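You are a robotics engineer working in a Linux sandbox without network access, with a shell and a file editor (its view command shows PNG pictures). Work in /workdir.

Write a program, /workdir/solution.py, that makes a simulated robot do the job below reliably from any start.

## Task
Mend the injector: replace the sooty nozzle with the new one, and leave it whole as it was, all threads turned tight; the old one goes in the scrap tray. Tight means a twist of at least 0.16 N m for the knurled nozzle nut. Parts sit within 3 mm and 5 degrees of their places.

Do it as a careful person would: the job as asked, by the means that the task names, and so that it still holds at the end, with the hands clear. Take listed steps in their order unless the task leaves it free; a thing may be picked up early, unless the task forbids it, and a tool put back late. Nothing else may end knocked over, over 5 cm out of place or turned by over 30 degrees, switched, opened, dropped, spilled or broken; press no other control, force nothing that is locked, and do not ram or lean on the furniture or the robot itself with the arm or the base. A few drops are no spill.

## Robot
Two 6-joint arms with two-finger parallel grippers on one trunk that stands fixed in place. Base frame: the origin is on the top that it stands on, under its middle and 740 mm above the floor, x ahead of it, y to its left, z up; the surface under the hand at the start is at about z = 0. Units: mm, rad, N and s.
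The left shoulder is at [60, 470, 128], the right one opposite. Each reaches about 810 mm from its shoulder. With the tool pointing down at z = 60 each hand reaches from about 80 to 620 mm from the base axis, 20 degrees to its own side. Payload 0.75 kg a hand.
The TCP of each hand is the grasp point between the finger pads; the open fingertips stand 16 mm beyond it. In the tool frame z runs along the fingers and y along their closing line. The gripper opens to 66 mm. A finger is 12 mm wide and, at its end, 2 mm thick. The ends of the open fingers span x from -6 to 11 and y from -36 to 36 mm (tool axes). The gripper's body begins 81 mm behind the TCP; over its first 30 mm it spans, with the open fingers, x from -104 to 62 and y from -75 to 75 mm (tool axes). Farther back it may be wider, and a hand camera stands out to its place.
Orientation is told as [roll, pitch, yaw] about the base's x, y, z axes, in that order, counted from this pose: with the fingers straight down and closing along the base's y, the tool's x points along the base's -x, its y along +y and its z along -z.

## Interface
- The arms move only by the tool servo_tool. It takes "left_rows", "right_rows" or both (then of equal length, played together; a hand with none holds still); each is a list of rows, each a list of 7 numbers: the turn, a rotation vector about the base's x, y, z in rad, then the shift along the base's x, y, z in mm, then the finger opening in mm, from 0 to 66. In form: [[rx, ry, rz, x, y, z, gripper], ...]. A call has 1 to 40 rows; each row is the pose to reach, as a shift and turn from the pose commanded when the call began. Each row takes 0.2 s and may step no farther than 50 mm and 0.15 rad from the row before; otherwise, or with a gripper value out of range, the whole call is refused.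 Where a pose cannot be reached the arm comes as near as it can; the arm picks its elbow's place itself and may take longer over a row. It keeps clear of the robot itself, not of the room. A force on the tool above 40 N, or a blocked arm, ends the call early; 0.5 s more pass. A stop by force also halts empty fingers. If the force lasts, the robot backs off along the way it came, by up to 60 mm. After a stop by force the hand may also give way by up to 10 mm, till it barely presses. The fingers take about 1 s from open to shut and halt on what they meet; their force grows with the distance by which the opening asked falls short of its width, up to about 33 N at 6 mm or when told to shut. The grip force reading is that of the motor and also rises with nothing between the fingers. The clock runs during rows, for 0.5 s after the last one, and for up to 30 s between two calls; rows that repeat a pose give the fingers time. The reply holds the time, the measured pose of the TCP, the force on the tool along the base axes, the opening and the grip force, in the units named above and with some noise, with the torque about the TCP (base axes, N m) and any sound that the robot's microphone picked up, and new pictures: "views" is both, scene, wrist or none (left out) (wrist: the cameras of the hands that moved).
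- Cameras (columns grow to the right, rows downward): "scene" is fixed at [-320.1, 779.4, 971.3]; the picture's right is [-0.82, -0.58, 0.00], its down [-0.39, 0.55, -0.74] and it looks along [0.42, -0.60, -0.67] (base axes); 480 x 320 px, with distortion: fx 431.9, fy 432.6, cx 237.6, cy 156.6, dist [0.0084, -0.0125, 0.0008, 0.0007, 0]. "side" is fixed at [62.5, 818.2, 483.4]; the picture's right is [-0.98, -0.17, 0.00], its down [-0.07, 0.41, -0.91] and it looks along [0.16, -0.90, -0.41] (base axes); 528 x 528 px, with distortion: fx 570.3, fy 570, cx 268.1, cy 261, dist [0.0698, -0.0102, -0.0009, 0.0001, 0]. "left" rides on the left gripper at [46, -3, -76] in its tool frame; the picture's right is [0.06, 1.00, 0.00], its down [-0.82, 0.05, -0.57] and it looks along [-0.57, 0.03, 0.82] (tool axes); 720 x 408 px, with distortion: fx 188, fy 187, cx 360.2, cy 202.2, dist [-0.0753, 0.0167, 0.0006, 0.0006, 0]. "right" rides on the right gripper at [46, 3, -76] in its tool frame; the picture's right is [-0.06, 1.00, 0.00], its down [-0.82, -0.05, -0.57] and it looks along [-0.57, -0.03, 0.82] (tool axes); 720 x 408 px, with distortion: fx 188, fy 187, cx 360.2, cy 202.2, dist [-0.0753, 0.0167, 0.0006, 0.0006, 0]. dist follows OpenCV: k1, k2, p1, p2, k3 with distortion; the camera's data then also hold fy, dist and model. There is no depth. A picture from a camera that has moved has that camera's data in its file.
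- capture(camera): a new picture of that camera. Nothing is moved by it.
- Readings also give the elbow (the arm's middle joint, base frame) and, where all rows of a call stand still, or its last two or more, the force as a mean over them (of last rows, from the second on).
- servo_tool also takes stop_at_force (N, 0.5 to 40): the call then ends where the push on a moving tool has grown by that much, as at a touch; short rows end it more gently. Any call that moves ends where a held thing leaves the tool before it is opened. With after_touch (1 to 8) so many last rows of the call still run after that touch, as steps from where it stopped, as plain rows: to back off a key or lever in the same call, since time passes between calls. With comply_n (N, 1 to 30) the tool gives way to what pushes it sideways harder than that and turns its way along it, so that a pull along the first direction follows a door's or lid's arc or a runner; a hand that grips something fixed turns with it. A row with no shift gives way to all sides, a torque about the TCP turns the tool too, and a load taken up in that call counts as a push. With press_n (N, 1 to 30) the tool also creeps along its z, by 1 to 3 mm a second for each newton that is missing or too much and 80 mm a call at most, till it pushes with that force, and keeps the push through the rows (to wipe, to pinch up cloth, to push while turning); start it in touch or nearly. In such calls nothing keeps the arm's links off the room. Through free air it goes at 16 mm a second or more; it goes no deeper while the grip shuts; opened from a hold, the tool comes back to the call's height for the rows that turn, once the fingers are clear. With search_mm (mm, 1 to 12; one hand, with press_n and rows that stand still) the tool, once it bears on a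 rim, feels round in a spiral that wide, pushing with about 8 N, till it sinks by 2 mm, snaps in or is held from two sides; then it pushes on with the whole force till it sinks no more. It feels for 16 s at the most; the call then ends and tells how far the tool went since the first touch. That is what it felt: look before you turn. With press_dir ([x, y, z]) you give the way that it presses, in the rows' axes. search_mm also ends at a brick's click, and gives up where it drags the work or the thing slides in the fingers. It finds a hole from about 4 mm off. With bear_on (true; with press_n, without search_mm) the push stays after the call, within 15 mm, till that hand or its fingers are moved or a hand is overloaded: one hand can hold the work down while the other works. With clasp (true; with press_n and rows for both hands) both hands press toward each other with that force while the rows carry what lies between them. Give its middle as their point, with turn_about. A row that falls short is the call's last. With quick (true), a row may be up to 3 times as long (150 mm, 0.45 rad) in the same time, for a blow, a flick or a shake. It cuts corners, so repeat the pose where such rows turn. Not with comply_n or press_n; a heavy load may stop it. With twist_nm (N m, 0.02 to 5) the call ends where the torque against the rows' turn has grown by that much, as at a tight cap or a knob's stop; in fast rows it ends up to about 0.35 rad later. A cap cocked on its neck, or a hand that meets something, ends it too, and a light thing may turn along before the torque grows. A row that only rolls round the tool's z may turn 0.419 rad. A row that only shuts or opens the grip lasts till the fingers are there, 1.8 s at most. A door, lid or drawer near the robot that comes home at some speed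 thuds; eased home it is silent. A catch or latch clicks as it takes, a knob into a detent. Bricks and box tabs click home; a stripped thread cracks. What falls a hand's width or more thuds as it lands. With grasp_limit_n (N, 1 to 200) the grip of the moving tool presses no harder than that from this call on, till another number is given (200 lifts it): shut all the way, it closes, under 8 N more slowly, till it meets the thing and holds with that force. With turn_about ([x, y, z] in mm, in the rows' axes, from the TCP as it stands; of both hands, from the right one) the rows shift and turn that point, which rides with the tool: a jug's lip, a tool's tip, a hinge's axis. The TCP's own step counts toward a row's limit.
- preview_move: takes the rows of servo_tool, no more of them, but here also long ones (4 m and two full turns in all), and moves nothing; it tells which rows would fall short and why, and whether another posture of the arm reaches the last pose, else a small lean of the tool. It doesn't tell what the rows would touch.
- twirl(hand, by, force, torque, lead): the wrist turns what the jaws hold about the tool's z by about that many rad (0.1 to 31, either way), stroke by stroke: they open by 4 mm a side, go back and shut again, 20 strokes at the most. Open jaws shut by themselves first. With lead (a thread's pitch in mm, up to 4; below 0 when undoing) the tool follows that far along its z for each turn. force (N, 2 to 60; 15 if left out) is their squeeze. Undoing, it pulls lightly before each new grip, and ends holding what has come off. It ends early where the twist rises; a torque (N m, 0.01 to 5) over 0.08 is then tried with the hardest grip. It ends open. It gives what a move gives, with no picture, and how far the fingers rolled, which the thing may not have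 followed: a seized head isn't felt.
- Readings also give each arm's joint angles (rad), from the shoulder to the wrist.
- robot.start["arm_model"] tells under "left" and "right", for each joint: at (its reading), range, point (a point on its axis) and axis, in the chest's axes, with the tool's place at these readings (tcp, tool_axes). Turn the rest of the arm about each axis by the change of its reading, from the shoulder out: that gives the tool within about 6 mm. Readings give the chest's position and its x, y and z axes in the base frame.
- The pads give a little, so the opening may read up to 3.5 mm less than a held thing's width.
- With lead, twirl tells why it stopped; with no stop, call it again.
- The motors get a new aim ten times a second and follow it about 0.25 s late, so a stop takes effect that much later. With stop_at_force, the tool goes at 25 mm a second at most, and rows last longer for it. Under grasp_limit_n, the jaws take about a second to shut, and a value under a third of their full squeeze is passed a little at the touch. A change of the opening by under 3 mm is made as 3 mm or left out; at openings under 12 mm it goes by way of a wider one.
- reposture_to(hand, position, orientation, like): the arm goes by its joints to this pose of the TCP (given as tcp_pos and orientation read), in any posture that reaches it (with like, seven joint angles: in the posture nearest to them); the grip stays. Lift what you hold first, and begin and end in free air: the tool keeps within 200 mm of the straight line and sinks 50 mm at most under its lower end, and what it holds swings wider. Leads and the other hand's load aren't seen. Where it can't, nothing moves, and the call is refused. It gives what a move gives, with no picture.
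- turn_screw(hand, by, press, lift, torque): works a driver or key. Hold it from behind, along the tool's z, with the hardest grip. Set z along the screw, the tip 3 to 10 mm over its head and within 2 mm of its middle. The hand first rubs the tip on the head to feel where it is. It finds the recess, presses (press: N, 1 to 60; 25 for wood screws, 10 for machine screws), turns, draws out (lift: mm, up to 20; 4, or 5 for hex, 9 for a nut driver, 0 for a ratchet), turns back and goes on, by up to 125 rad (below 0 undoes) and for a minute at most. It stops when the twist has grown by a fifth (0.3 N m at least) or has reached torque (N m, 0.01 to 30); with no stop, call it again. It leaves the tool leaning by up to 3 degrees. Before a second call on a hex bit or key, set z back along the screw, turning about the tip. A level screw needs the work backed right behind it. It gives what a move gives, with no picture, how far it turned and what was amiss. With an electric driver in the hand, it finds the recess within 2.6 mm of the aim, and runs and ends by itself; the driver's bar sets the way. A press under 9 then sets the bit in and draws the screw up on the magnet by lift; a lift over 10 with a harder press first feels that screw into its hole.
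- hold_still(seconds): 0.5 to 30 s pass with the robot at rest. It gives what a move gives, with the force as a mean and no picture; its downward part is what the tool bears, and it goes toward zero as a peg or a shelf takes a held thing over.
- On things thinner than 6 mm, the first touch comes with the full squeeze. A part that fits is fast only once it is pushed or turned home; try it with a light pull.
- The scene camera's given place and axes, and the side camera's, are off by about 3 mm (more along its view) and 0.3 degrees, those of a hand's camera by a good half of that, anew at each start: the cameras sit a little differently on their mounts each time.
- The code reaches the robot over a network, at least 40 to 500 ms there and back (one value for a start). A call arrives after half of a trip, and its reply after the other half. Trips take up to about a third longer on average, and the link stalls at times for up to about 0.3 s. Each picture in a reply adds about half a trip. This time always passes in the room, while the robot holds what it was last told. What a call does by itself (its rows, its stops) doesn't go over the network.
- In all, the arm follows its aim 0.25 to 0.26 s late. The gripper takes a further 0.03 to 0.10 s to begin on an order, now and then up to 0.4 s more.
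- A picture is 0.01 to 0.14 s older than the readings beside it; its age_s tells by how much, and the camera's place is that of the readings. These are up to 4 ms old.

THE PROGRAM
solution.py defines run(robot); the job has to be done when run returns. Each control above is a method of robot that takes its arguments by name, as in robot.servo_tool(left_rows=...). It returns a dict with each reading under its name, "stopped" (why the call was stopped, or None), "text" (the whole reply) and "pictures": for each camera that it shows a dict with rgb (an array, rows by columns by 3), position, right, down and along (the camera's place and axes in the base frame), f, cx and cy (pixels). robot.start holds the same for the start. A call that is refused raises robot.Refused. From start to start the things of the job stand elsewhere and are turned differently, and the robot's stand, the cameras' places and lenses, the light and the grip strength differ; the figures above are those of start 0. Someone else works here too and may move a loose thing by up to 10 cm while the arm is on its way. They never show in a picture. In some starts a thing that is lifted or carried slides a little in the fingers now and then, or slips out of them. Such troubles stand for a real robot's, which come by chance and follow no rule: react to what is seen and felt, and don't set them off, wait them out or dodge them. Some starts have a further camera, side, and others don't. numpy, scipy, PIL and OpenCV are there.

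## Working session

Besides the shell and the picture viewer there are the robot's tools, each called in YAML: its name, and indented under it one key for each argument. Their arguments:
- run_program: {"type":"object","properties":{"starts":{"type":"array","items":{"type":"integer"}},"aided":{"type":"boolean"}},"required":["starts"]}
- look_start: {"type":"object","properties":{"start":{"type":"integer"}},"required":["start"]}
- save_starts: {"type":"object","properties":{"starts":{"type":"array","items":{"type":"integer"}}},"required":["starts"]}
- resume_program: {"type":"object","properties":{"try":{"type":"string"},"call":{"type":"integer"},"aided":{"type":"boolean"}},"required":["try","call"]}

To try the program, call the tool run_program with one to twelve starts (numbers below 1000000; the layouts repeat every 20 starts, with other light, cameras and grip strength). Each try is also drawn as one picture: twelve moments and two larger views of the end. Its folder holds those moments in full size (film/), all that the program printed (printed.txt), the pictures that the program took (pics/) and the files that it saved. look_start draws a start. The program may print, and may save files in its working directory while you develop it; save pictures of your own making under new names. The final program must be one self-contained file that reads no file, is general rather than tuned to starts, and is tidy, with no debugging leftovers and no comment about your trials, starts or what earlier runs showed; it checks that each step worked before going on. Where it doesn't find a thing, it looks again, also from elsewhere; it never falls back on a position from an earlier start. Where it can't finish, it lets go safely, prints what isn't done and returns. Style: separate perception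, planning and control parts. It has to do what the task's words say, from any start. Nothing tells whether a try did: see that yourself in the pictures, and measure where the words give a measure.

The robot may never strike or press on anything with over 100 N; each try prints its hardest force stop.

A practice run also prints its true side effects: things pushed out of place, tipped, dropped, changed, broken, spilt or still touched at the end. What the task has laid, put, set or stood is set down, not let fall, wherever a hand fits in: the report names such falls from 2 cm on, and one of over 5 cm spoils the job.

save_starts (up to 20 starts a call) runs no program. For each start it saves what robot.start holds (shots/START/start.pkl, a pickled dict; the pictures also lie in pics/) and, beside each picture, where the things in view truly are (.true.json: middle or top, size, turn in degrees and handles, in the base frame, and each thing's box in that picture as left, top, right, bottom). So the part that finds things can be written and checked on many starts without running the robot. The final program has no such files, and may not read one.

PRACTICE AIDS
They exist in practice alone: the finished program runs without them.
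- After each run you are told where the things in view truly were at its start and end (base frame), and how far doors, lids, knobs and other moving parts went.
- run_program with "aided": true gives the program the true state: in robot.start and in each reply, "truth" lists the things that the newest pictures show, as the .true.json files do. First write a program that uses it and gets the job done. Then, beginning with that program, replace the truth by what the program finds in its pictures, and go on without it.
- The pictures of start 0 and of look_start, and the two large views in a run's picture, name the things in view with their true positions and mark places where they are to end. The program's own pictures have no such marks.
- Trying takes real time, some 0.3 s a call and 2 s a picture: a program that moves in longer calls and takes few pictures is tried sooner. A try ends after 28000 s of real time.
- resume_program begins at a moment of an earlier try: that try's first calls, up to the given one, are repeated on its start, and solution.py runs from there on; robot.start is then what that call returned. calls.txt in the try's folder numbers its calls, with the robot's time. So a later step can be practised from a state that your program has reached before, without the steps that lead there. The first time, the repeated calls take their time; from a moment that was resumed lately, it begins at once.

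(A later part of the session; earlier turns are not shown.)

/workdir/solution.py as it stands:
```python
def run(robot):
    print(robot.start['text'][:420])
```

```bash
cd /workdir && ls && wc -l src/*.py && cat mk.sh
```

```text
__pycache__
dev
mk.sh
pics
runs
shots
show.py
solution.py
src
start0
v
  106 src/00_head.py
  213 src/10_shapes.py
  184 src/20_view.py
  124 src/30_things.py
  203 src/40_survey.py
   68 src/50_chain.py
  273 src/60_plan.py
  382 src/70_arm.py
  200 src/75_crew.py
  318 src/80_job.py
 2071 total
#!/bin/bash
# usage: mk.sh [dev] [dev/extra.py]
if [ -n "$1" ]; then cat src/*.py dev/rec.py $2 > solution.py; else cat src/*.py > solution.py; fi
python3 -m py_compile solution.py && wc -l solution.py
```

```bash
cd /workdir && cat src/0*.py src/1*.py src/2*.py
```

```text
"""Replace the sooty nozzle of the injector with the new one.

The program has three parts. Perception fits outline models of the vise, the
parts and the fingers to the pictures. Planning picks hands, places and paths.
Control moves the soft arms and carries out and checks each step.
Units are mm, rad, N and s; poses are given in the base frame.
"""
import copy
import itertools
from collections import namedtuple
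from functools import partial

import cv2
import numpy as np
from scipy.spatial.transform import Rotation


# --------------------------------------------------------------------------
# Geometry
# --------------------------------------------------------------------------

UP = np.array([0.0, 0.0, 1.0])
TOOL_DOWN = np.diag([-1.0, 1.0, -1.0])
LEVER = np.array([200.0, 200.0, 200.0, 1.0, 1.0, 1.0])  # weighs a turn against a shift


def unit(v):
    return v / np.maximum(np.linalg.norm(v, axis=-1, keepdims=True), 1e-12)


def turn(rotvec):
    return Rotation.from_rotvec(np.array(rotvec, float)).as_matrix()


def rotvec(matrix):
    return Rotation.from_matrix(matrix).as_rotvec()


def turn_between(a, b):
    """The smallest turn that takes the direction a to the direction b."""
    axis = np.cross(a, b)
    if np.linalg.norm(axis) < 1e-9 and np.dot(a, b) < 0:
        return turn(np.pi * unit(np.cross(a, np.eye(3)[np.argmin(np.abs(a))])))
    return turn(unit(axis) * np.arctan2(np.linalg.norm(axis), np.dot(a, b)))


def angle_between(a, b):
    return float(np.arctan2(np.linalg.norm(np.cross(a, b)), np.dot(a, b)))


def wrap(angle):
    return (angle + np.pi) % (2 * np.pi) - np.pi


def skew(v):
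    return np.array([[0, -v[2], v[1]], [v[2], 0, -v[0]], [-v[1], v[0], 0.0]])


def symmetric(matrix):
    return (matrix + matrix.T) / 2


def spread(tilt, shift, pivot=(0, 0, 0)):
    """Covariance of a small motion (turn, shift) from its standard deviations, with the turns about the pivot."""
    root = np.diag(np.r_[np.ones(3) * tilt, np.ones(3) * shift])
    root[3:, :3] = skew(pivot) @ root[:3, :3]
    return root @ root.T


class Pose:
    """A rigid placement: axes R (as columns) and origin p."""

    def __init__(self, R=None, p=(0, 0, 0)):
        self.R = np.eye(3) if R is None else np.array(R, float)
        self.p = np.array(p, float)

    def __matmul__(self, other):
        return Pose(self.R @ other.R, self.apply(other.p))

    @property
    def axis(self):
        return self.R[:, 2]

    def apply(self, points):
        return np.asarray(points, float) @ self.R.T + self.p

    def local(self, points):
        return (np.asarray(points, float) - self.p) @ self.R

    def inverse(self):
        return Pose(self.R.T, -self.p @ self.R)

    def nudged(self, motion):
        """Turned about its origin by motion[:3] and shifted by motion[3:]."""
        return Pose(turn(motion[:3]) @ self.R, self.p + motion[3:])

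    def shifted(self, shift):
        return Pose(self.R, self.p + shift)

    def motion_to(self, other):
        return np.r_[rotvec(other.R @ self.R.T), other.p - self.p]


def stood(pose):
    """The pose set upright on the table."""
    return Pose(turn(UP * np.arctan2(pose.R[1, 0], pose.R[0, 0])), pose.p * [1, 1, 0])


# --------------------------------------------------------------------------
# Perception: shapes and their outlines
# --------------------------------------------------------------------------

# A cue mixes red, green and blue so that a shape is higher than what is behind it.
ANY = (0.0, 0.0, 0.0)
BLUE = (-1.0, 0.0, 1.0)
DARK = (-0.3, -0.5, -0.7)
BRIGHT = (0.9, 0.2, 0.0)
COPPER = (1.1, -1.2, -0.3)
RED = (0.5, -1.2, 0.0)
GLINT = (0.0, 0.3, 0.9)


class Outline:
    """Points on a contour, with tangent, outward normal, cue, weight and an outward offset in pixels."""

    FIELDS = ("points", "tangents", "normals", "offsets", "cues", "weights")

    def __init__(self, points, tangents, normals, offsets=0.0, cues=ANY, weights=1.0):
        count = len(points)
        self.points = np.reshape(points, (count, 3))
        self.tangents = np.broadcast_to(tangents, (count, 3))
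        self.normals = np.broadcast_to(normals, (count, 3))
        self.offsets = np.broadcast_to(offsets, count)
        self.cues = np.broadcast_to(cues, (count, 3))
        self.weights = np.broadcast_to(weights, count)

    def __len__(self):
        return len(self.points)

    def __getitem__(self, keep):
        return Outline(*(getattr(self, name)[keep] for name in self.FIELDS))

    @classmethod
    def join(cls, pieces):
        pieces = [cls(np.zeros((0, 3)), UP, UP)] + list(pieces)
        return cls(*(np.concatenate([getattr(piece, name) for piece in pieces]) for name in cls.FIELDS))

    def styled(self, cues, weights):
        return Outline(self.points, self.tangents, self.normals, self.offsets, cues, weights)

    def placed(self, pose):
        return Outline(pose.apply(self.points), self.tangents @ pose.R.T, self.normals @ pose.R.T,
                       self.offsets, self.cues, self.weights)


def midpoints(count):
    return (np.arange(count) + 0.5) / count


class Box:
    """An upright box with rounded edges."""

    def __init__(self, low, high, cue=ANY, weight=1.0, spacing=5.0, rounding=1.0):
        self.low, self.high = np.array(low, float), np.array(high, float)
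        self.cue, self.weight, self.spacing, self.rounding = cue, weight, spacing, rounding

    def outline(self, eye):
        low, high = self.low + self.rounding, self.high - self.rounding
        pieces = []
        for a, b, c in ((0, 1, 2), (1, 2, 0), (2, 0, 1)):
            along = low[a] + (high[a] - low[a]) * (0.03 + 0.94 * midpoints(int((high[a] - low[a]) / self.spacing) + 1))
            for sign_b, sign_c in ((-1, -1), (-1, 1), (1, -1), (1, 1)):
                corner = np.where([sign_b > 0, sign_c > 0], high[[b, c]], low[[b, c]])
                sight = corner - eye[[b, c]]
                normal = unit(np.array([-sight[1], sight[0]]))
                if normal[0] * sign_b * normal[1] * sign_c > 0:
                    normal *= np.sign(normal[0] * sign_b)
                    points, normals = np.zeros((len(along), 3)), np.zeros(3)
                    points[:, a], points[:, [b, c]] = along, corner + self.rounding * normal
                    normals[[b, c]] = normal
                    pieces.append(Outline(points, np.eye(3)[a], normals))
        return Outline.join(pieces)

    def hides(self, eye, points, margin):
        """Whether the box, grown sideways by the margin, lies between the eye and each point."""
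        grow = np.array([margin, margin, min(margin, 0)])
        rays = points - eye + 1e-9
        ends = np.stack([(self.low - grow - eye) / rays, (self.high + grow - eye) / rays])
        enter, leave = ends.min(0).max(1), ends.max(0).min(1)
        return (enter < leave) & (enter < 1) & (leave > 0)


class Lathe:
    """A solid of revolution round z; its profile of (height, radius) runs from foot to top.

    Creases are the indices of profile corners whose rims show inside the silhouette.
    """

    def __init__(self, profile, cue=ANY, weight=1.0, spacing=2.5, creases=(), centre=(0, 0)):
        self.profile = np.array(profile, float)
        self.cue, self.weight, self.spacing, self.creases = cue, weight, spacing, creases
        self.centre = np.r_[centre, 0.0]
        steps = np.diff(self.profile, axis=0)
        self.slopes = np.r_[-np.pi / 2, np.arctan2(-steps[:, 1], steps[:, 0]), np.pi / 2]

    def outline(self, eye):
        eye = eye - self.centre
        reach, bearing = max(np.hypot(*eye[:2]), 1e-6), np.arctan2(eye[1], eye[0])
        pieces = []
        for i, (height, radius) in enumerate(self.profile):
            pieces.append(self._rim(i, height, radius, reach, bearing, eye[2]))
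            if i + 1 < len(self.profile):
                pieces += self._flanks(i, reach, bearing, eye[2])
        outline = Outline.join(pieces)
        outline.points += self.centre
        return outline

    def _rim(self, i, height, radius, reach, bearing, eye_height):
        offsets = (midpoints(max(8, int(2 * np.pi * radius / self.spacing))) - 0.5) * 2 * np.pi
        below, above = (np.cos(slope) * (reach * np.cos(offsets) - radius) + np.sin(slope) * (eye_height - height) > 0
                       for slope in self.slopes[i:i + 2])
        shown = (below != above) & (self.slopes[i] < self.slopes[i + 1])
        if i in self.creases:
            shown |= below & above
        angles = bearing + offsets[shown]
        radial = np.c_[np.cos(angles), np.sin(angles), 0 * angles]
        slope = self.slopes[i:i + 2].mean()
        return Outline(radial * radius + UP * height, np.cross(UP, radial), radial * np.cos(slope) + UP * np.sin(slope))

    def _flanks(self, i, reach, bearing, eye_height):
        (z0, r0), (z1, r1), slope = self.profile[i], self.profile[i + 1], self.slopes[i + 1]
        cosine = (r0 + np.tan(slope) * (z0 - eye_height)) / reach
        if z1 - z0 < 1.5 or abs(cosine) > 0.98:
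            return []
        pieces = []
        for angle in bearing + np.arccos(cosine) * np.array([-1, 1]):
            radial = np.array([np.cos(angle), np.sin(angle), 0])
            foot, top = radial * r0 + UP * z0, radial * r1 + UP * z1
            seen = np.linalg.norm(np.cross(top - foot, unit(
                np.array([reach * np.cos(bearing), reach * np.sin(bearing), eye_height]) - foot)))
            along = midpoints(int(seen / self.spacing) + 1)[:, None]
            pieces.append(Outline(foot + along * (top - foot), unit(top - foot),
                                  radial * np.cos(slope) + UP * np.sin(slope)))
        return pieces

    def hides(self, eye, points, margin):
        """Whether the solid, grown sideways by the margin, lies between the eye and each point."""
        heights, radii = self.profile.T
        start, rays = eye - self.centre, points - eye + 1e-9
        flat = (rays[:, :2] ** 2).sum(1)
        nearest = -(rays[:, :2] @ start[:2]) / flat
        half = np.sqrt(np.maximum(nearest ** 2 - (start[:2] @ start[:2] - (radii.max() + margin) ** 2) / flat, 0))
        caps = (heights[[0, -1], None] + np.array([[0.2], [-0.2]]) - start[2]) / rays[:, 2]
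        enter = np.maximum(np.maximum(nearest - half, caps.min(0)), 0)
        leave = np.minimum(np.minimum(nearest + half, caps.max(0)), 1)
        hidden = enter < leave
        along = enter[hidden, None] + (leave - enter)[hidden, None] * midpoints(24)
        probes = start + along[..., None] * rays[hidden, None]
        inside = np.hypot(probes[..., 0], probes[..., 1]) < np.interp(probes[..., 2], heights, radii) + margin
        hidden[hidden] = inside.any(1)
        return hidden


class Ring:
    """A thin bright line round z, where a chamfer or a groove catches the light."""

    def __init__(self, height, radius, weight=1.0, spacing=1.5):
        self.height, self.radius = height, radius
        self.cue, self.weight, self.spacing = GLINT, weight, spacing

    def outline(self, eye):
        angles = np.arctan2(eye[1], eye[0]) + (midpoints(int(2.6 * self.radius / self.spacing)) - 0.5) * 2.6
        radial = np.c_[np.cos(angles), np.sin(angles), 0 * angles]
        points = radial * self.radius + UP * self.height
        return Outline.join(Outline(points, np.cross(UP, radial), side * (radial - UP), 1.1) for side in (-1, 1))

    def hides(self, eye, points, margin):
        return np.zeros(len(points), bool)


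class Wire:
    """A chain of straight edges, each with a direction that points out of the body."""

    def __init__(self, corners, normals, cue=ANY, weight=1.0, spacing=2.0):
        self.corners, self.normals = np.array(corners, float), np.array(normals, float)
        self.cue, self.weight, self.spacing = cue, weight, spacing

    def outline(self, eye):
        pieces = []
        for start, end, normal in zip(self.corners, self.corners[1:], self.normals):
            along = 0.1 + 0.8 * midpoints(int(np.linalg.norm(end - start) / self.spacing) + 3)[:, None]
            pieces.append(Outline(start + along * (end - start), unit(end - start), normal))
        return Outline.join(pieces)

    def hides(self, eye, points, margin):
        return np.zeros(len(points), bool)


class Model:
    """Shapes that move as one. Shapes without weight only hide the others."""

    def __init__(self, *shapes):
        self.shapes = shapes

    def __add__(self, other):
        return Model(*self.shapes, *other.shapes)

    def outline(self, eye):
        outline = Outline.join(shape.outline(eye).styled(shape.cue, shape.weight)
                               for shape in self.shapes if shape.weight > 0)
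        short = outline.points + unit(eye - outline.points) * 0.8
        hidden = np.zeros(len(outline), bool)
        for shape in self.shapes:
            margin = -0.3 if shape.weight > 0 else 0.5
            hidden |= shape.hides(eye, short, margin)
        return outline[~hidden]

    def hides(self, eye, points, margin):
        return np.any([shape.hides(eye, points, margin) for shape in self.shapes], axis=0)


# --------------------------------------------------------------------------
# Perception: pictures and the fitting of models
# --------------------------------------------------------------------------

TABLE_COLOUR = np.array([0.75, 0.56, 0.42], np.float32)
WORK_AREA = np.array([[x, y, 0.0] for x in range(40, 441, 10) for y in range(-340, 341, 10)])
EDGE_CONTRAST = 0.04


def sample(image, pixels, mode=cv2.INTER_LINEAR):
    """The image's values at an array of pixels of shape (rows, columns, 2)."""
    return cv2.remap(image, np.ascontiguousarray(pixels, np.float32), None, mode, borderMode=cv2.BORDER_REPLICATE)


class View:
    """A picture with its camera's pose, its colours balanced on the table."""

    def __init__(self, picture, pose=None):
        self.rgb = np.asarray(picture["rgb"])
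        self.focal = np.array([picture["f"], picture.get("fy", picture["f"])], float)
        self.centre = np.array([picture["cx"], picture["cy"]], float)
        self.dist = np.array(picture.get("dist", np.zeros(5)), float)
        self.pose = pose or self.given_pose(picture)
        self.free = np.ones(self.rgb.shape[:2], np.uint8)
        self.blockers = []
        self.image = self.rgb.astype(np.float32) * (TABLE_COLOUR / self._table_colour())
        self._slopes = {}

    @staticmethod
    def given_pose(picture):
        axes = np.array([picture["right"], picture["down"], picture["along"]], float).T
        return Pose(Rotation.from_matrix(axes).as_matrix(), picture["position"])

    def _table_colour(self):
        pixels = self.project(WORK_AREA[self.sees(WORK_AREA)]).round().astype(int)
        colours = self.rgb[pixels[:, 1], pixels[:, 0]].astype(np.float32) + 1
        red, green, blue = colours.T
        lit = red > 0.5 * np.percentile(np.r_[red, 0], 75)
        wooden = lit & (red > 1.12 * blue) & (red < 1.75 * green) & (green > blue)
        if wooden.sum() < 20:
            return TABLE_COLOUR * max(float(np.percentile(self.rgb, 75)), 20.0) * 1.5
        return np.median(colours[wooden], axis=0)

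    def project(self, points):
        local = self.pose.local(points)
        flat = np.clip(local[..., :2] / np.maximum(local[..., 2:], 1e-3), -4, 4)
        x, y = flat[..., 0], flat[..., 1]
        k1, k2, p1, p2, k3 = self.dist
        r2 = x * x + y * y
        gain = 1 + r2 * (k1 + r2 * (k2 + r2 * k3))
        bent = np.stack([x * gain + 2 * p1 * x * y + p2 * (r2 + 2 * x * x),
                         y * gain + p1 * (r2 + 2 * y * y) + 2 * p2 * x * y], -1)
        return bent * self.focal + self.centre

    def rays(self, pixels):
        matrix = np.array([[self.focal[0], 0, self.centre[0]], [0, self.focal[1], self.centre[1]], [0, 0, 1]])
        flat = cv2.undistortPoints(np.reshape(pixels, (-1, 1, 2)).astype(float), matrix, self.dist)[:, 0]
        return unit(np.c_[flat, np.ones(len(flat))] @ self.pose.R.T)

    def on_level(self, pixels, height):
        """Where the rays of these pixels meet the level plane at this height."""
        rays = self.rays(pixels)
        return self.pose.p + rays * ((height - self.pose.p[2]) / np.minimum(rays[:, 2], -1e-3))[:, None]

    def sees(self, points):
        """Whether each point lies in the picture and is hidden by nothing known."""
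        local, pixels = self.pose.local(points), self.project(points).round().astype(int)
        seen = np.hypot(local[:, 0], local[:, 1]) < 1.2 * local[:, 2] * np.hypot(*(self.centre / self.focal))
        seen &= (pixels >= 3).all(1) & (pixels < np.array(self.free.shape[::-1]) - 3).all(1)
        seen[seen] = self.free[pixels[seen, 1], pixels[seen, 0]] > 0
        for model, pose in self.blockers:
            seen &= ~model.hides(pose.local(self.pose.p), pose.local(points), 1.0)
        return seen

    def slopes(self, blur):
        """The blurred image's slopes along the columns and the rows."""
        if blur not in self._slopes:
            smooth = cv2.GaussianBlur(self.image, (0, 0), blur)
            gain = np.hypot(blur, 1) / 2
            self._slopes[blur] = [cv2.Sobel(smooth, -1, dx, 1 - dx, ksize=1, scale=gain) for dx in (1, 0)]
        return self._slopes[blur]


def respond(slopes, cues):
    """The edge strength of colour slopes (..., points, 3) for each point's cue."""
    return np.where(cues.any(-1), (slopes * cues).sum(-1), 0.7 * np.linalg.norm(slopes, axis=-1))


class Trace:
    """A model's visible outline in a view, and how it moves there with the model."""

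    def __init__(self, view, model, pose):
        outline = model.outline(pose.local(view.pose.p)).placed(pose)
        self.view, self.outline = view, outline[view.sees(outline.points)]
        points = self.outline.points
        self.pixels = view.project(points)
        by_shift = np.stack([view.project(points + 0.05 * e) - self.pixels for e in np.eye(3)], -1) / 0.05
        self.motion = np.concatenate([np.cross((points - pose.p)[:, None], by_shift), by_shift], -1)
        tangents = unit(np.einsum("nij,nj->ni", by_shift, self.outline.tangents))
        normals = np.c_[tangents[:, 1], -tangents[:, 0]]
        outward = np.einsum("ni,nij,nj->n", normals, by_shift, self.outline.normals)
        self.normals = normals * np.where(outward < 0, -1, 1)[:, None]
        self.pixels += self.normals * self.outline.offsets[:, None]
        self.across = np.einsum("ni,nij->nj", self.normals, self.motion)

    def scores(self, motions, blur):
        """How well the outline lies on edges after each of these small motions."""
        pixels = self.pixels + (motions @ self.motion.reshape(-1, 6).T).reshape(len(motions), -1, 2)
        normals = self.normals.astype(np.float32)
        slopes = sum(sample(slope, pixels) * -normals[:, [i]] for i, slope in enumerate(self.view.slopes(blur)))
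        strength = np.maximum(respond(slopes, self.outline.cues.astype(np.float32)), 0)
        return (strength / (strength + EDGE_CONTRAST)) @ self.outline.weights

    def edges(self, reach):
        """For each point, how far out the best edge within reach lies, and its strength."""
        steps = np.arange(-reach - 1, reach + 1.01, 0.5)
        line = self.pixels + steps[:, None, None] * self.normals
        sideways = self.normals[:, ::-1] * [1, -1]
        profile = sum(sample(self.view.image, line + k * sideways, cv2.INTER_CUBIC) for k in (-1, 0, 1)) / 3
        shade = np.clip(profile.mean((0, 2)) / TABLE_COLOUR.mean(), 0.25, 1)
        strength = respond(profile[:-2] - profile[2:], self.outline.cues) / np.sqrt(shade)
        before, here, after = strength[:-2], strength[1:-1], strength[2:]
        peaks = np.where((here >= before) & (here >= after), np.maximum(here, 0), 0)
        best = (peaks * np.exp(-0.5 * (steps[2:-2, None] / reach) ** 2)).argmax(0), np.arange(len(self.pixels))
        bend = np.minimum(before[best] - 2 * here[best] + after[best], -1e-9)
        return steps[2:-2][best[0]] + 0.25 * np.clip((before[best] - after[best]) / bend, -2, 2), peaks[best]


class Fit:
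    """A model's fitted pose with its covariance, and the share of its outline that was found."""

    def __init__(self, pose, covariance, support=0.0, count=0, merit=-np.inf):
        self.pose, self.covariance = pose, covariance
        self.support, self.count, self.merit = support, count, merit


def refine(view, model, expected, covariance, pose=None, reaches=(3, 2, 2)):
    """Draw the model's outline onto the nearest edges, held to the expected pose by the covariance."""
    pose, stiffness = pose or expected, np.zeros((7, 7))
    stiffness[:6, :6], stiffness[6, 6] = np.linalg.inv(covariance), 1 / 0.15 ** 2
    for reach in reaches:
        trace = Trace(view, model, pose)
        if len(trace.pixels) < 6:
            return Fit(expected, covariance)
        offsets, strength = trace.edges(reach)
        clear = np.clip(strength / EDGE_CONTRAST - 0.25, 0, 1)
        # The last unknown is a swelling of the whole outline, as blur and glare make it.
        effect = np.c_[trace.across, np.ones(len(offsets))]
        so_far, step = np.r_[expected.motion_to(pose), 0], np.zeros(7)
        for tolerance in np.geomspace(reach / 2, 0.5, 5):
            misses = offsets - effect @ step
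            weights = trace.outline.weights * clear / (1 + (misses / tolerance) ** 2) ** 2 / 0.6 ** 2
            information = effect.T @ (effect * weights[:, None]) + stiffness
            step = np.linalg.solve(information, effect.T @ (weights * offsets) - stiffness @ so_far)
        pose = pose.nudged(step[:6])
    found = trace.outline.weights @ (clear * np.exp(-0.5 * ((offsets - effect @ step) / 0.6) ** 2))
    strain = (so_far + step) @ stiffness @ (so_far + step)
    return Fit(pose, symmetric(np.linalg.inv(information)[:6, :6]), found / trace.outline.weights.sum(),
               len(offsets), found - 0.5 * strain)


def search(view, model, expected, covariance, tries=3):
    """Find the model anywhere within the covariance: anneal random guesses, then refine the best."""
    random = np.random.default_rng(0)
    trace = Trace(view, model, expected)
    if len(trace.pixels) < 6:
        return Fit(expected, covariance)
    root = np.linalg.cholesky(covariance)
    # Guesses are drawn along the directions in which the outline moves most and least.
    _, pixels_per_sigma, modes = np.linalg.svd(trace.motion.reshape(-1, 6) @ root, full_matrices=False)
    pixels_per_sigma /= np.sqrt(len(trace.pixels))
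    to_motion = modes @ root.T
    fits = [refine(view, model, expected, covariance)]
    for _ in range(tries):
        guesses = random.normal(size=(1200 if pixels_per_sigma[0] > 3 else 300, 6)) * 1.2
        for blur, jitter in ((2.0, 2.0), (2.0, 1.4), (1.2, 1.0), (1.2, 0.7), (0.7, 0.5), (0.7, 0.0)):
            merits = trace.scores(guesses @ to_motion, blur) - 0.3 * (guesses ** 2).sum(1)
            best = guesses[np.argsort(-merits)[:30]]
            guesses = np.repeat(best, 10, axis=0)
            guesses += random.normal(size=guesses.shape) * np.minimum(jitter / (pixels_per_sigma + 1e-9), 0.5)
        fits.append(refine(view, model, expected, covariance, expected.nudged(best[0] @ to_motion)))
    return max(fits, key=lambda fit: fit.merit)
```

```bash
cd /workdir && cat src/3*.py src/4*.py src/5*.py
```

```text
# --------------------------------------------------------------------------
# Perception: models of the things
# --------------------------------------------------------------------------

VISE_SIZE = (83.0, 115.0)
PLATE_HEIGHT = 9.85
TRAY_SIZE = (130.0, 100.0)

# The vise's frame lies on the table under the injector, with x toward the fixed jaw.
VISE = Model(
    Box((-41.5, -57.5, 0), (41.5, 57.5, PLATE_HEIGHT), BLUE),
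    Box((0.5, -29.7, 9.85), (24, 29.7, 41.6), weight=0),
    Box((-23.5, -29.7, 11.9), (1.2, 29.7, 41.6), DARK, 0.5),
    *(Lathe([(9.85, 6.27), (11.15, 6.27), (15.0, 5.0)], BRIGHT, spacing=3.5, centre=(x, y))
      for x in (-28.95, 28.95) for y in (-46, 46)),
    Box((10, -7, 48), (36, 7, 62), weight=0),
    Box((-29, -26, 24), (-21, -14, 36), weight=0),
    Box((-29, 14, 24), (-21, 26, 36), weight=0),
    Lathe([(41.6, 12.8), (68.6, 12.8), (70, 10.7)], DARK, 0.3),
    Lathe([(71, 10.2), (82, 10.2)], weight=0))
STACK = Model(
    Lathe([(73.5, 14.22), (107, 14.22), (119, 13), (121, 11)], ANY, 0.3),
    Lathe([(120.9, 10.44), (132.5, 10.44), (133, 9.94)], COPPER, 1.5),
    Lathe([(133, 4.86), (142.6, 4.86), (147.6, 0.73)], DARK, 1.5, 1.5))
TRAY_FLOOR = 4.0
TRAY_HULL = Model(Box((-65, -50, 0), (65, 50, 25), RED, rounding=2.0))
TRAY = Model(Box((-65, -50, 0), (65, 50, TRAY_FLOOR - 1), weight=0),
             *(Box((x, -50, 0), (x + 5, 50, 25), weight=0) for x in (-65, 60)),
             *(Box((-65, y, 0), (65, y + 5, 25), weight=0) for y in (-50, 45)))
THREAD_PITCH, THREAD_TURNS = 1.5, 4
THREAD_LENGTH = THREAD_PITCH * THREAD_TURNS
NUT_HOME = 73.0  # the height of the tight nut's foot


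class Part:
    """A round part of the injector. Its frame lies in the middle of its foot.

    Its foot is at the seat's height when it has been put on the injector. On
    its way there it is lined up at each of the stations; at the first it is
    clear of all below it. It is gripped at the grip height, where it has the
    given width, and lies at pad_x along the tool's x. Ends are the tips at
    which it can stand and that make a difference.
    """

    def __init__(self, name, model, radius, height, seat, stations, grip_height, width, pad_x, ends=(0,), copper=False):
        self.name, self.model, self.radius, self.height = name, model, radius, height
        self.ends, self.copper = ends, copper
        self.seat, self.stations = seat, stations
        self.grip_height, self.width, self.pad_x = grip_height, width, pad_x
        self.opening = width + 24
        self.pose = None  # None while it is not known
        self.last_place = None

    def forget(self):
        self.pose, self.last_place = None, self.pose.p

    def middle(self, pose):
        return pose.apply(UP * self.height / 2)

    def rims(self):
        """Points round both ends of the cylinder that encloses the part."""
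        angles = midpoints(10) * 2 * np.pi
        rim = np.c_[np.cos(angles), np.sin(angles), 0 * angles] * self.radius
        return np.r_[rim, rim + UP * self.height]

    def resting(self, point, tip=0.0, heading=0.0):
        """The pose with its middle over a point of the floor, tipped by 0, 90 or 180 degrees toward the heading."""
        axes = turn(UP * heading) @ turn([0, tip, 0])
        rise = self.radius if np.sin(tip) > 0.5 else self.height / 2
        return Pose(axes, point + UP * rise - axes[:, 2] * self.height / 2)

    def lying(self, point, count):
        return [self.resting(point, np.pi / 2, heading) for heading in midpoints(count) * 2 * np.pi]

    def doubt(self, pose, shift, heading):
        """The covariance of a resting pose that is known to within this shift and heading."""
        return spread([0.006, 0.006, heading], [shift, shift, 1.2], pose.axis * self.height / 2)


def make_parts():
    spacer = Model(Lathe([(0, 9.4), (9.8, 9.4)], ANY, 1.0, 2.0, creases=(0, 1)),
                   Lathe([(9.8, 2.3), (16.2, 2.3), (16.8, 1.5)], ANY, 0.5, 1.2, creases=(0,)))
    sooty = Model(Lathe([(0, 9.25), (21.6, 9.25), (21.61, 4.6), (48.8, 4.6), (53.5, 0.5)], DARK, 1.0, 1.5))
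    shiny = Model(Lathe([(0, 9.4), (21.6, 9.4)], ANY, 0.4, 1.5),
                  Lathe([(21.61, 4.6), (49.7, 4.6), (53.7, 0.5)], ANY, 0.7, 1.5, creases=(1,)),
                  Ring(21.5, 9.2), Ring(12.5, 9.25, 0.6))
    nut = Model(Lathe([(-0.001, 11.0), (0, 13.5), (1.2, 14.4), (34, 14.4), (35, 13.5), (45.1, 13.5), (48, 11.44),
                       (48.001, 5.45)], ANY, 1.0, 2.0, creases=(0, 5, 6, 7)))
    sleeve = Model(Lathe([(0, 10.44), (11.5, 10.44), (12, 9.94), (12.001, 5.6)], ANY, 1.0, 1.5, creases=(2, 3)))
    return (Part("spacer", spacer, 9.5, 17, 84, (100, 93), 7, 19, 2.5),
            Part("sooty nozzle", sooty, 9.5, 54, 94, (126, 114, 105), 34, 9, 2.0),
            Part("new nozzle", shiny, 9.5, 54, 94, (126, 114, 105), 34, 9, 2.0),
            Part("nut", nut, 14.5, 48, NUT_HOME + THREAD_LENGTH, (157, 126, 108), 23, 29, 0.0, ends=(0, np.pi)),
            Part("sleeve", sleeve, 10.5, 12, 121, (158, 150), 7.5, 21, 2.5, copper=True))


# A finger's contour in the tool frame, with y counted outward from its pad.
FINGER = np.array([(16.73, 23.91, -32.58), (7.82, 0.08, 16.75), (-2.36, -0.06, 16.12), (-26.06, 6.5, -48.04)])
FINGER_SHADOW = np.array([(18.5, 110, -36), (18.5, 20, -34), *FINGER[1:3], (-33, 4, -68), (-20, 110, -75)])


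def at_opening(corners, gap, side):
    return (corners + [0, gap / 2, 0]) * [1, side, 1]


def fingers(gap):
    return Model(*(Wire(at_opening(FINGER, gap, side), [(1, 0, 0), (0, -side, 0), (0, -side, 0)], DARK)
                   for side in (-1, 1)))


def mask_fingers(view, tool, gap):
    """Mark the part of a hand camera's picture that the gripper fills."""
    height, width = view.free.shape
    for side in (-1, 1):
        corners = at_opening(FINGER_SHADOW, gap, side)
        border = np.concatenate([np.linspace(a, b, 12) for a, b in zip(corners[:4], corners[1:5])])
        pixels = view.project(tool.apply(border))
        edge = width * (side > 0)
        polygon = np.r_[pixels, [(pixels[-1, 0], height), (edge, height), (edge, pixels[0, 1])]]
        cv2.fillPoly(view.free, [polygon.round().astype(np.int32)], 0)
    view.free[int(0.92 * height):] = 0
    view.free = cv2.erode(view.free, np.ones((5, 5), np.uint8))


# --------------------------------------------------------------------------
# Perception: finding things on the table
# --------------------------------------------------------------------------

CELL = 4.0
GRID = np.stack(np.meshgrid(np.arange(-120, 680, CELL), np.arange(-560, 560, CELL), indexing="ij"), -1)
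SEARCH_CENTRE, SEARCH_SPAN = np.array([240.0, 0.0]), np.array([300.0, 420.0])


def cells(points):
    """The grid's row and column under each point."""
    index = np.round((np.asarray(points)[..., :2] - GRID[0, 0]) / CELL).astype(int)
    return tuple(np.moveaxis(np.clip(index, 0, np.array(GRID.shape[:2]) - 1), -1, 0))


def is_wood(colours):
    red, green, blue = np.moveaxis(colours + 0.01, -1, 0)
    return (red > 1.3 * blue) & (red > 1.12 * green) & (red < 1.62 * green) & (red > 0.2) & (blue < 0.8)


def is_blue(colours):
    return colours[..., 2] > 1.15 * colours[..., 0] + 0.02


def is_copper(colours):
    red, green, blue = np.moveaxis(colours + 0.01, -1, 0)
    return (red > 1.55 * green) & (green > 1.1 * blue)


def is_red(colours):
    red, green, blue = np.moveaxis(colours + 0.01, -1, 0)
    return (red > 1.65 * green) & (blue > 0.8 * green) & (red > 0.15)


def top_down(view, height):
    """The picture laid on the grid at this height, and the cells that it sees."""
    points = np.dstack([GRID, np.full(GRID.shape[:2], height)])
    seen = view.sees(points.reshape(-1, 3)).reshape(GRID.shape[:2])
    return sample(cv2.GaussianBlur(view.image, (0, 0), 0.8), view.project(points)), seen


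def match_rectangle(inside, outside, size):
    """The best match of a rectangle with maps of what speaks for its inside and its surroundings.

    Returns its pose and the score, which is 1 for a perfect match.
    """
    best_score, best_pose = -np.inf, None
    span = np.arange(-26, 27) * CELL
    offsets = np.stack([*np.meshgrid(span, span, indexing="ij"), np.zeros((len(span),) * 2)], -1)
    for yaw in np.arange(0, np.pi, np.pi / 36):
        beyond = (np.abs(offsets @ turn(UP * yaw))[..., :2] - np.array(size) / 2).max(-1)
        core = np.clip(0.5 - beyond / CELL, 0, 1)
        border = (beyond < 16) * (1 - core)
        scores = (cv2.filter2D(np.float32(inside), -1, core / core.sum(), borderType=cv2.BORDER_CONSTANT)
                  + cv2.filter2D(np.float32(outside), -1, border / border.sum(), borderType=cv2.BORDER_CONSTANT)) / 2
        cell = np.unravel_index(scores.argmax(), scores.shape)
        if scores[cell] > best_score:
            best_score, best_pose = scores[cell], Pose(turn(UP * yaw), (*GRID[cell], 0))
    return best_pose, best_score


def fit_vise(view, guess, doubt, tries):
    """The better fit of the vise with the injector, one way round or the other."""
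    return max((search(view, VISE + STACK, guess.nudged(np.r_[UP * yaw, 0, 0, 0]), doubt, tries) for yaw in (0, np.pi)),
               key=lambda fit: fit.merit)


def find_vise(view):
    """The fit of the vise to a blue plate with wood round it, or None."""
    colours, seen = top_down(view, 10)
    blue, wood = is_blue(colours) & seen, is_wood(colours) & seen
    guess, score = match_rectangle(2.0 * blue - wood, wood - 0.5 * (seen & ~wood), VISE_SIZE)
    if score < 0.4:
        return None
    fit = fit_vise(view, guess, spread([0.04, 0.04, 0.08], [6, 6, 5]), 2)
    return fit if fit.support > 0.35 and fit.count > 60 else None


def fit_tray(view, guess, shift):
    fit = search(view, TRAY_HULL, guess, spread([0.004, 0.004, 0.012 * shift], [shift, shift, 1.0]))
    return fit if fit.support > 0.45 and fit.count > 20 else None


def find_tray(view):
    """The fit of the tray to a red patch, or None."""
    colours, seen = top_down(view, 21)
    red = is_red(colours) & seen
    wood = is_wood(colours) & seen & ~red
    guess, score = match_rectangle(red - 0.7 * wood, 0.5 * wood - red, TRAY_SIZE)
    return fit_tray(view, guess, 8) if score > 0.3 else None


def chart_table(views):
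    """The cells that show bare wood, and those that something large covers."""
    votes = np.zeros(GRID.shape[:2])
    for view in views:
        colours, seen = top_down(view, 0)
        votes += seen * np.where(is_wood(colours), 1, -0.8)
    covered = cv2.morphologyEx(np.uint8(votes < 0), cv2.MORPH_OPEN, disc(12))
    covered = cv2.morphologyEx(covered, cv2.MORPH_CLOSE, disc(36)) > 0
    return (votes > 0) & ~covered, covered


def disc(radius):
    size = 2 * int(round(radius / CELL)) + 1
    return cv2.getStructuringElement(cv2.MORPH_ELLIPSE, (size, size))


def bare_pixels(view, covered):
    """The pixels in which nothing that is known stands before the table."""
    height, width = view.free.shape
    pixels = np.stack(np.meshgrid(np.arange(1, width, 3), np.arange(1, height, 3)), -1)
    floor = view.on_level(pixels, 0)
    bare = view.sees(floor) & ~covered[cells(floor)] & (np.abs(floor[:, :2] - SEARCH_CENTRE) < SEARCH_SPAN).all(1)
    bare = cv2.resize(np.uint8(bare).reshape(pixels.shape[:2]), (width, height), interpolation=cv2.INTER_NEAREST)
    return cv2.erode(bare, np.ones((7, 7), np.uint8)) > 0


def find_spots(view, covered):
    """The middles of the small patches that stand out from the table, clearest first."""
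    bare = bare_pixels(view, covered)
    if bare.sum() < 500:
        return []
    smooth = np.sqrt(cv2.GaussianBlur(view.image, (0, 0), 0.8))
    share = cv2.GaussianBlur(np.float32(bare), (0, 0), 12)[..., None] + 1e-6
    filled = np.where(bare[..., None], smooth, cv2.GaussianBlur(smooth * bare[..., None], (0, 0), 12) / share)
    ground = cv2.medianBlur(np.uint8(np.clip(filled * 200, 0, 255)), 61).astype(np.float32) / 200
    tint = np.log((smooth + 0.05) / (ground + 0.05))
    relief = np.abs(cv2.Laplacian(cv2.GaussianBlur(smooth.mean(-1), (0, 0), 1.0), -1)) / (ground.mean(-1) + 0.05)
    strength = 2 * np.abs(tint[..., 2] - tint[..., 0]) + 0.3 * np.abs(tint.mean(-1)) + 4 * relief
    level = np.median(strength[bare])
    strength = cv2.GaussianBlur(strength * bare, (0, 0), 1.2)
    marked = cv2.morphologyEx(np.uint8(strength > 0.06 + 1.6 * level), cv2.MORPH_CLOSE, np.ones((5, 5), np.uint8))
    count, labels = cv2.connectedComponents(marked)
    spots = []
    for label in range(1, count):
        rows, columns = np.nonzero(labels == label)
        if len(rows) >= 20 and cv2.distanceTransform(np.uint8(labels == label), cv2.DIST_L2, 3).max() > 2:
            spots.append((float(strength[rows, columns].sum()), np.array([columns.mean(), rows.mean()])))
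    return [middle for _, middle in sorted(spots, key=lambda spot: -spot[0])]


def fit_resting(view, part, point, shift, tries):
    """The best fit of the part as it stands, lies or stands on its head at about this point of the floor."""
    guesses = [part.resting(point, tip) for tip in part.ends] + part.lying(point, 8)
    sight = point + UP * part.radius - view.pose.p
    fits = []
    for guess in guesses:
        guess = guess.shifted(sight * [1, 1, 0] * (part.middle(guess)[2] - point[2] - part.radius) / sight[2])
        fits.append(search(view, part.model, guess, part.doubt(guess, shift, 0.25), tries))
    return max(fits, key=lambda fit: fit.support * min(fit.count, 25))


def sight_part(views, part, covered, floor):
    """Fits of the part to the spots in the views, the most likely first and one for each place."""
    fits = []
    for view in views:
        for middle in find_spots(view, covered)[:5]:
            level = floor(view.on_level(middle, part.radius)[0])
            point = view.on_level(middle, level + part.radius)[0] - UP * part.radius
            fits.append(fit_resting(view, part, point, 5, 1))
    fits = sorted((fit for fit in fits if fit.support > 0.3 and fit.count > 25), key=lambda fit: -fit.support)
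    places = []
    for fit in fits:
        near = [place for place in places if np.linalg.norm(part.middle(place[0].pose) - part.middle(fit.pose)) < 25]
        near[0].append(fit) if near else places.append([fit])
    places.sort(key=lambda place: -sum(fit.support - 0.25 for fit in place))
    return [place[0] for place in places]


def settled(part, pose):
    """The pose with the part's axis exactly upright or level, whichever is nearer."""
    axis = unit(pose.axis * ([0, 0, 1] if abs(pose.axis[2]) > 0.7 else [1, 1, 0]))
    return Pose(turn_between(UP, axis), part.middle(pose) - axis * part.height / 2)


def confirm(view, part, pose, shift, least=0.4):
    """The pose in which a close view shows the part within about this shift of the given pose, or None."""
    fit = search(view, part.model, pose, part.doubt(pose, shift, 0.03 * shift))
    body = fit.pose.apply(part.rims() * [0.8, 0.8, 0.5] + UP * part.height / 4)
    if fit.support < least or part.copper and is_copper(sample(view.image, view.project(body)[None])).mean() < 0.25:
        return None
    return settled(part, fit.pose)


def identify(view, part, point):
    """The pose in which a close view shows the part at about this point of the floor, or None."""
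    return confirm(view, part, settled(part, fit_resting(view, part, point, 6, 2).pose), 2, 0.44)


def fit_held(view, part, gripped, closing):
    """The fit of a part that was gripped at this pose and may since have slid and tipped between the pads, or None."""
    along, fits = gripped.axis, []
    across = np.cross(closing, along)
    for slide in np.arange(0, part.height - part.grip_height + 2, 6):
        tipping = np.r_[closing, across * -(part.grip_height + slide)]
        modes = np.array([0.035 * tipping, 3.0 * np.r_[0, 0, 0, along], (0.8 + abs(across[2])) * np.r_[0, 0, 0, across]])
        fit = search(view, part.model, gripped.shifted(-slide * along), modes.T @ modes + spread(0.008, 0.3), 2)
        fits.append((fit.support - 0.004 * slide, fit))
    score, fit = max(fits, key=lambda option: option[0])
    return fit if score > 0.35 else None


# --------------------------------------------------------------------------
# Planning: kinematics
# --------------------------------------------------------------------------

JOINTS = [0, 1, 3, 4, 5, 6]
REACH = 588.0  # of the wrist from the shoulder, short of a straight elbow


def tool_axes(yaw=0.0, lean=0.0):
    """The tool's axes with its fingers leant out toward the bearing that the yaw gives."""
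    return turn(UP * yaw) @ turn([0, -lean, 0]) @ TOOL_DOWN


def yaw_of(pose):
    return float(np.arctan2(-pose.R[0, 1], pose.R[1, 1]))


class Chain:
    """The joints of one arm, from the robot's own description. Waist and roll count anticlockwise from above."""

    def __init__(self, start, hand):
        model, chest = start["arm_model"][hand], np.array(start["chest position"], float)
        home, ranges, points, axes = (np.array(model[key], float)[JOINTS] for key in ("at", "range", "point", "axis"))
        self.signs = np.ones(6)
        self.signs[[0, 5]] = np.sign(axes[[0, 5], 2])
        self.home, self.ranges = home * self.signs, np.sort(ranges * self.signs[:, None])
        self.points, self.axes = points + chest, unit(axes) * self.signs[:, None]
        self.tool = Pose(Rotation.from_matrix(np.transpose(model["tool_axes"])).as_matrix(), model["tcp"] + chest)
        self.shoulder, self.wrist = self.points[1], self.tool.local(self.points[4])

    def bearing(self, point):
        return float(np.arctan2(point[1] - self.shoulder[1], point[0] - self.shoulder[0]))

    def posture(self, pose):
        """The joint angles with the elbow up that reach the pose with room to spare, or None."""
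        wrist = pose.apply(self.wrist)
        if not 170 < np.linalg.norm(wrist - self.shoulder) < REACH:
            return None
        waist = self.bearing(wrist)
        angles = self.solve(pose, np.array([waist, 0.3, 1.2, 0, 1.6, wrap(yaw_of(pose) - waist)]))
        if angles is None or abs(angles[3]) > 1.5 or angles[4] < 0.25:
            return None
        angles[5] = wrap(angles[5])
        return angles if np.abs(angles - np.clip(angles, *(self.ranges + [0.08, -0.08]).T)).max() == 0 else None

    def place(self, angles):
        """The tool's pose at these joint angles, and its motion for each joint's turn."""
        turns = Rotation.from_rotvec(self.axes * (angles - self.home)[:, None]).as_matrix()
        link, axes, points = Pose(), [], []
        for R, axis, point in zip(turns, self.axes, self.points):
            axes.append(link.R @ axis)
            points.append(link.apply(point))
            link = link @ Pose(R, point - R @ point)
        tool = link @ self.tool
        return tool, np.r_[np.transpose(axes), np.cross(axes, tool.p - np.array(points)).T]

    def solve(self, pose, angles):
        """The joint angles near the given ones that reach the pose, or None."""
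        for _ in range(40):
            tool, jacobian = self.place(angles)
            miss = tool.motion_to(pose)
            if np.abs(miss * LEVER).max() < 0.005:
                return angles
            step = np.linalg.lstsq(jacobian * LEVER[:, None], miss * LEVER, rcond=1e-4)[0]
            angles = angles + step * min(1, 0.3 / np.abs(step).max())
        return None
```

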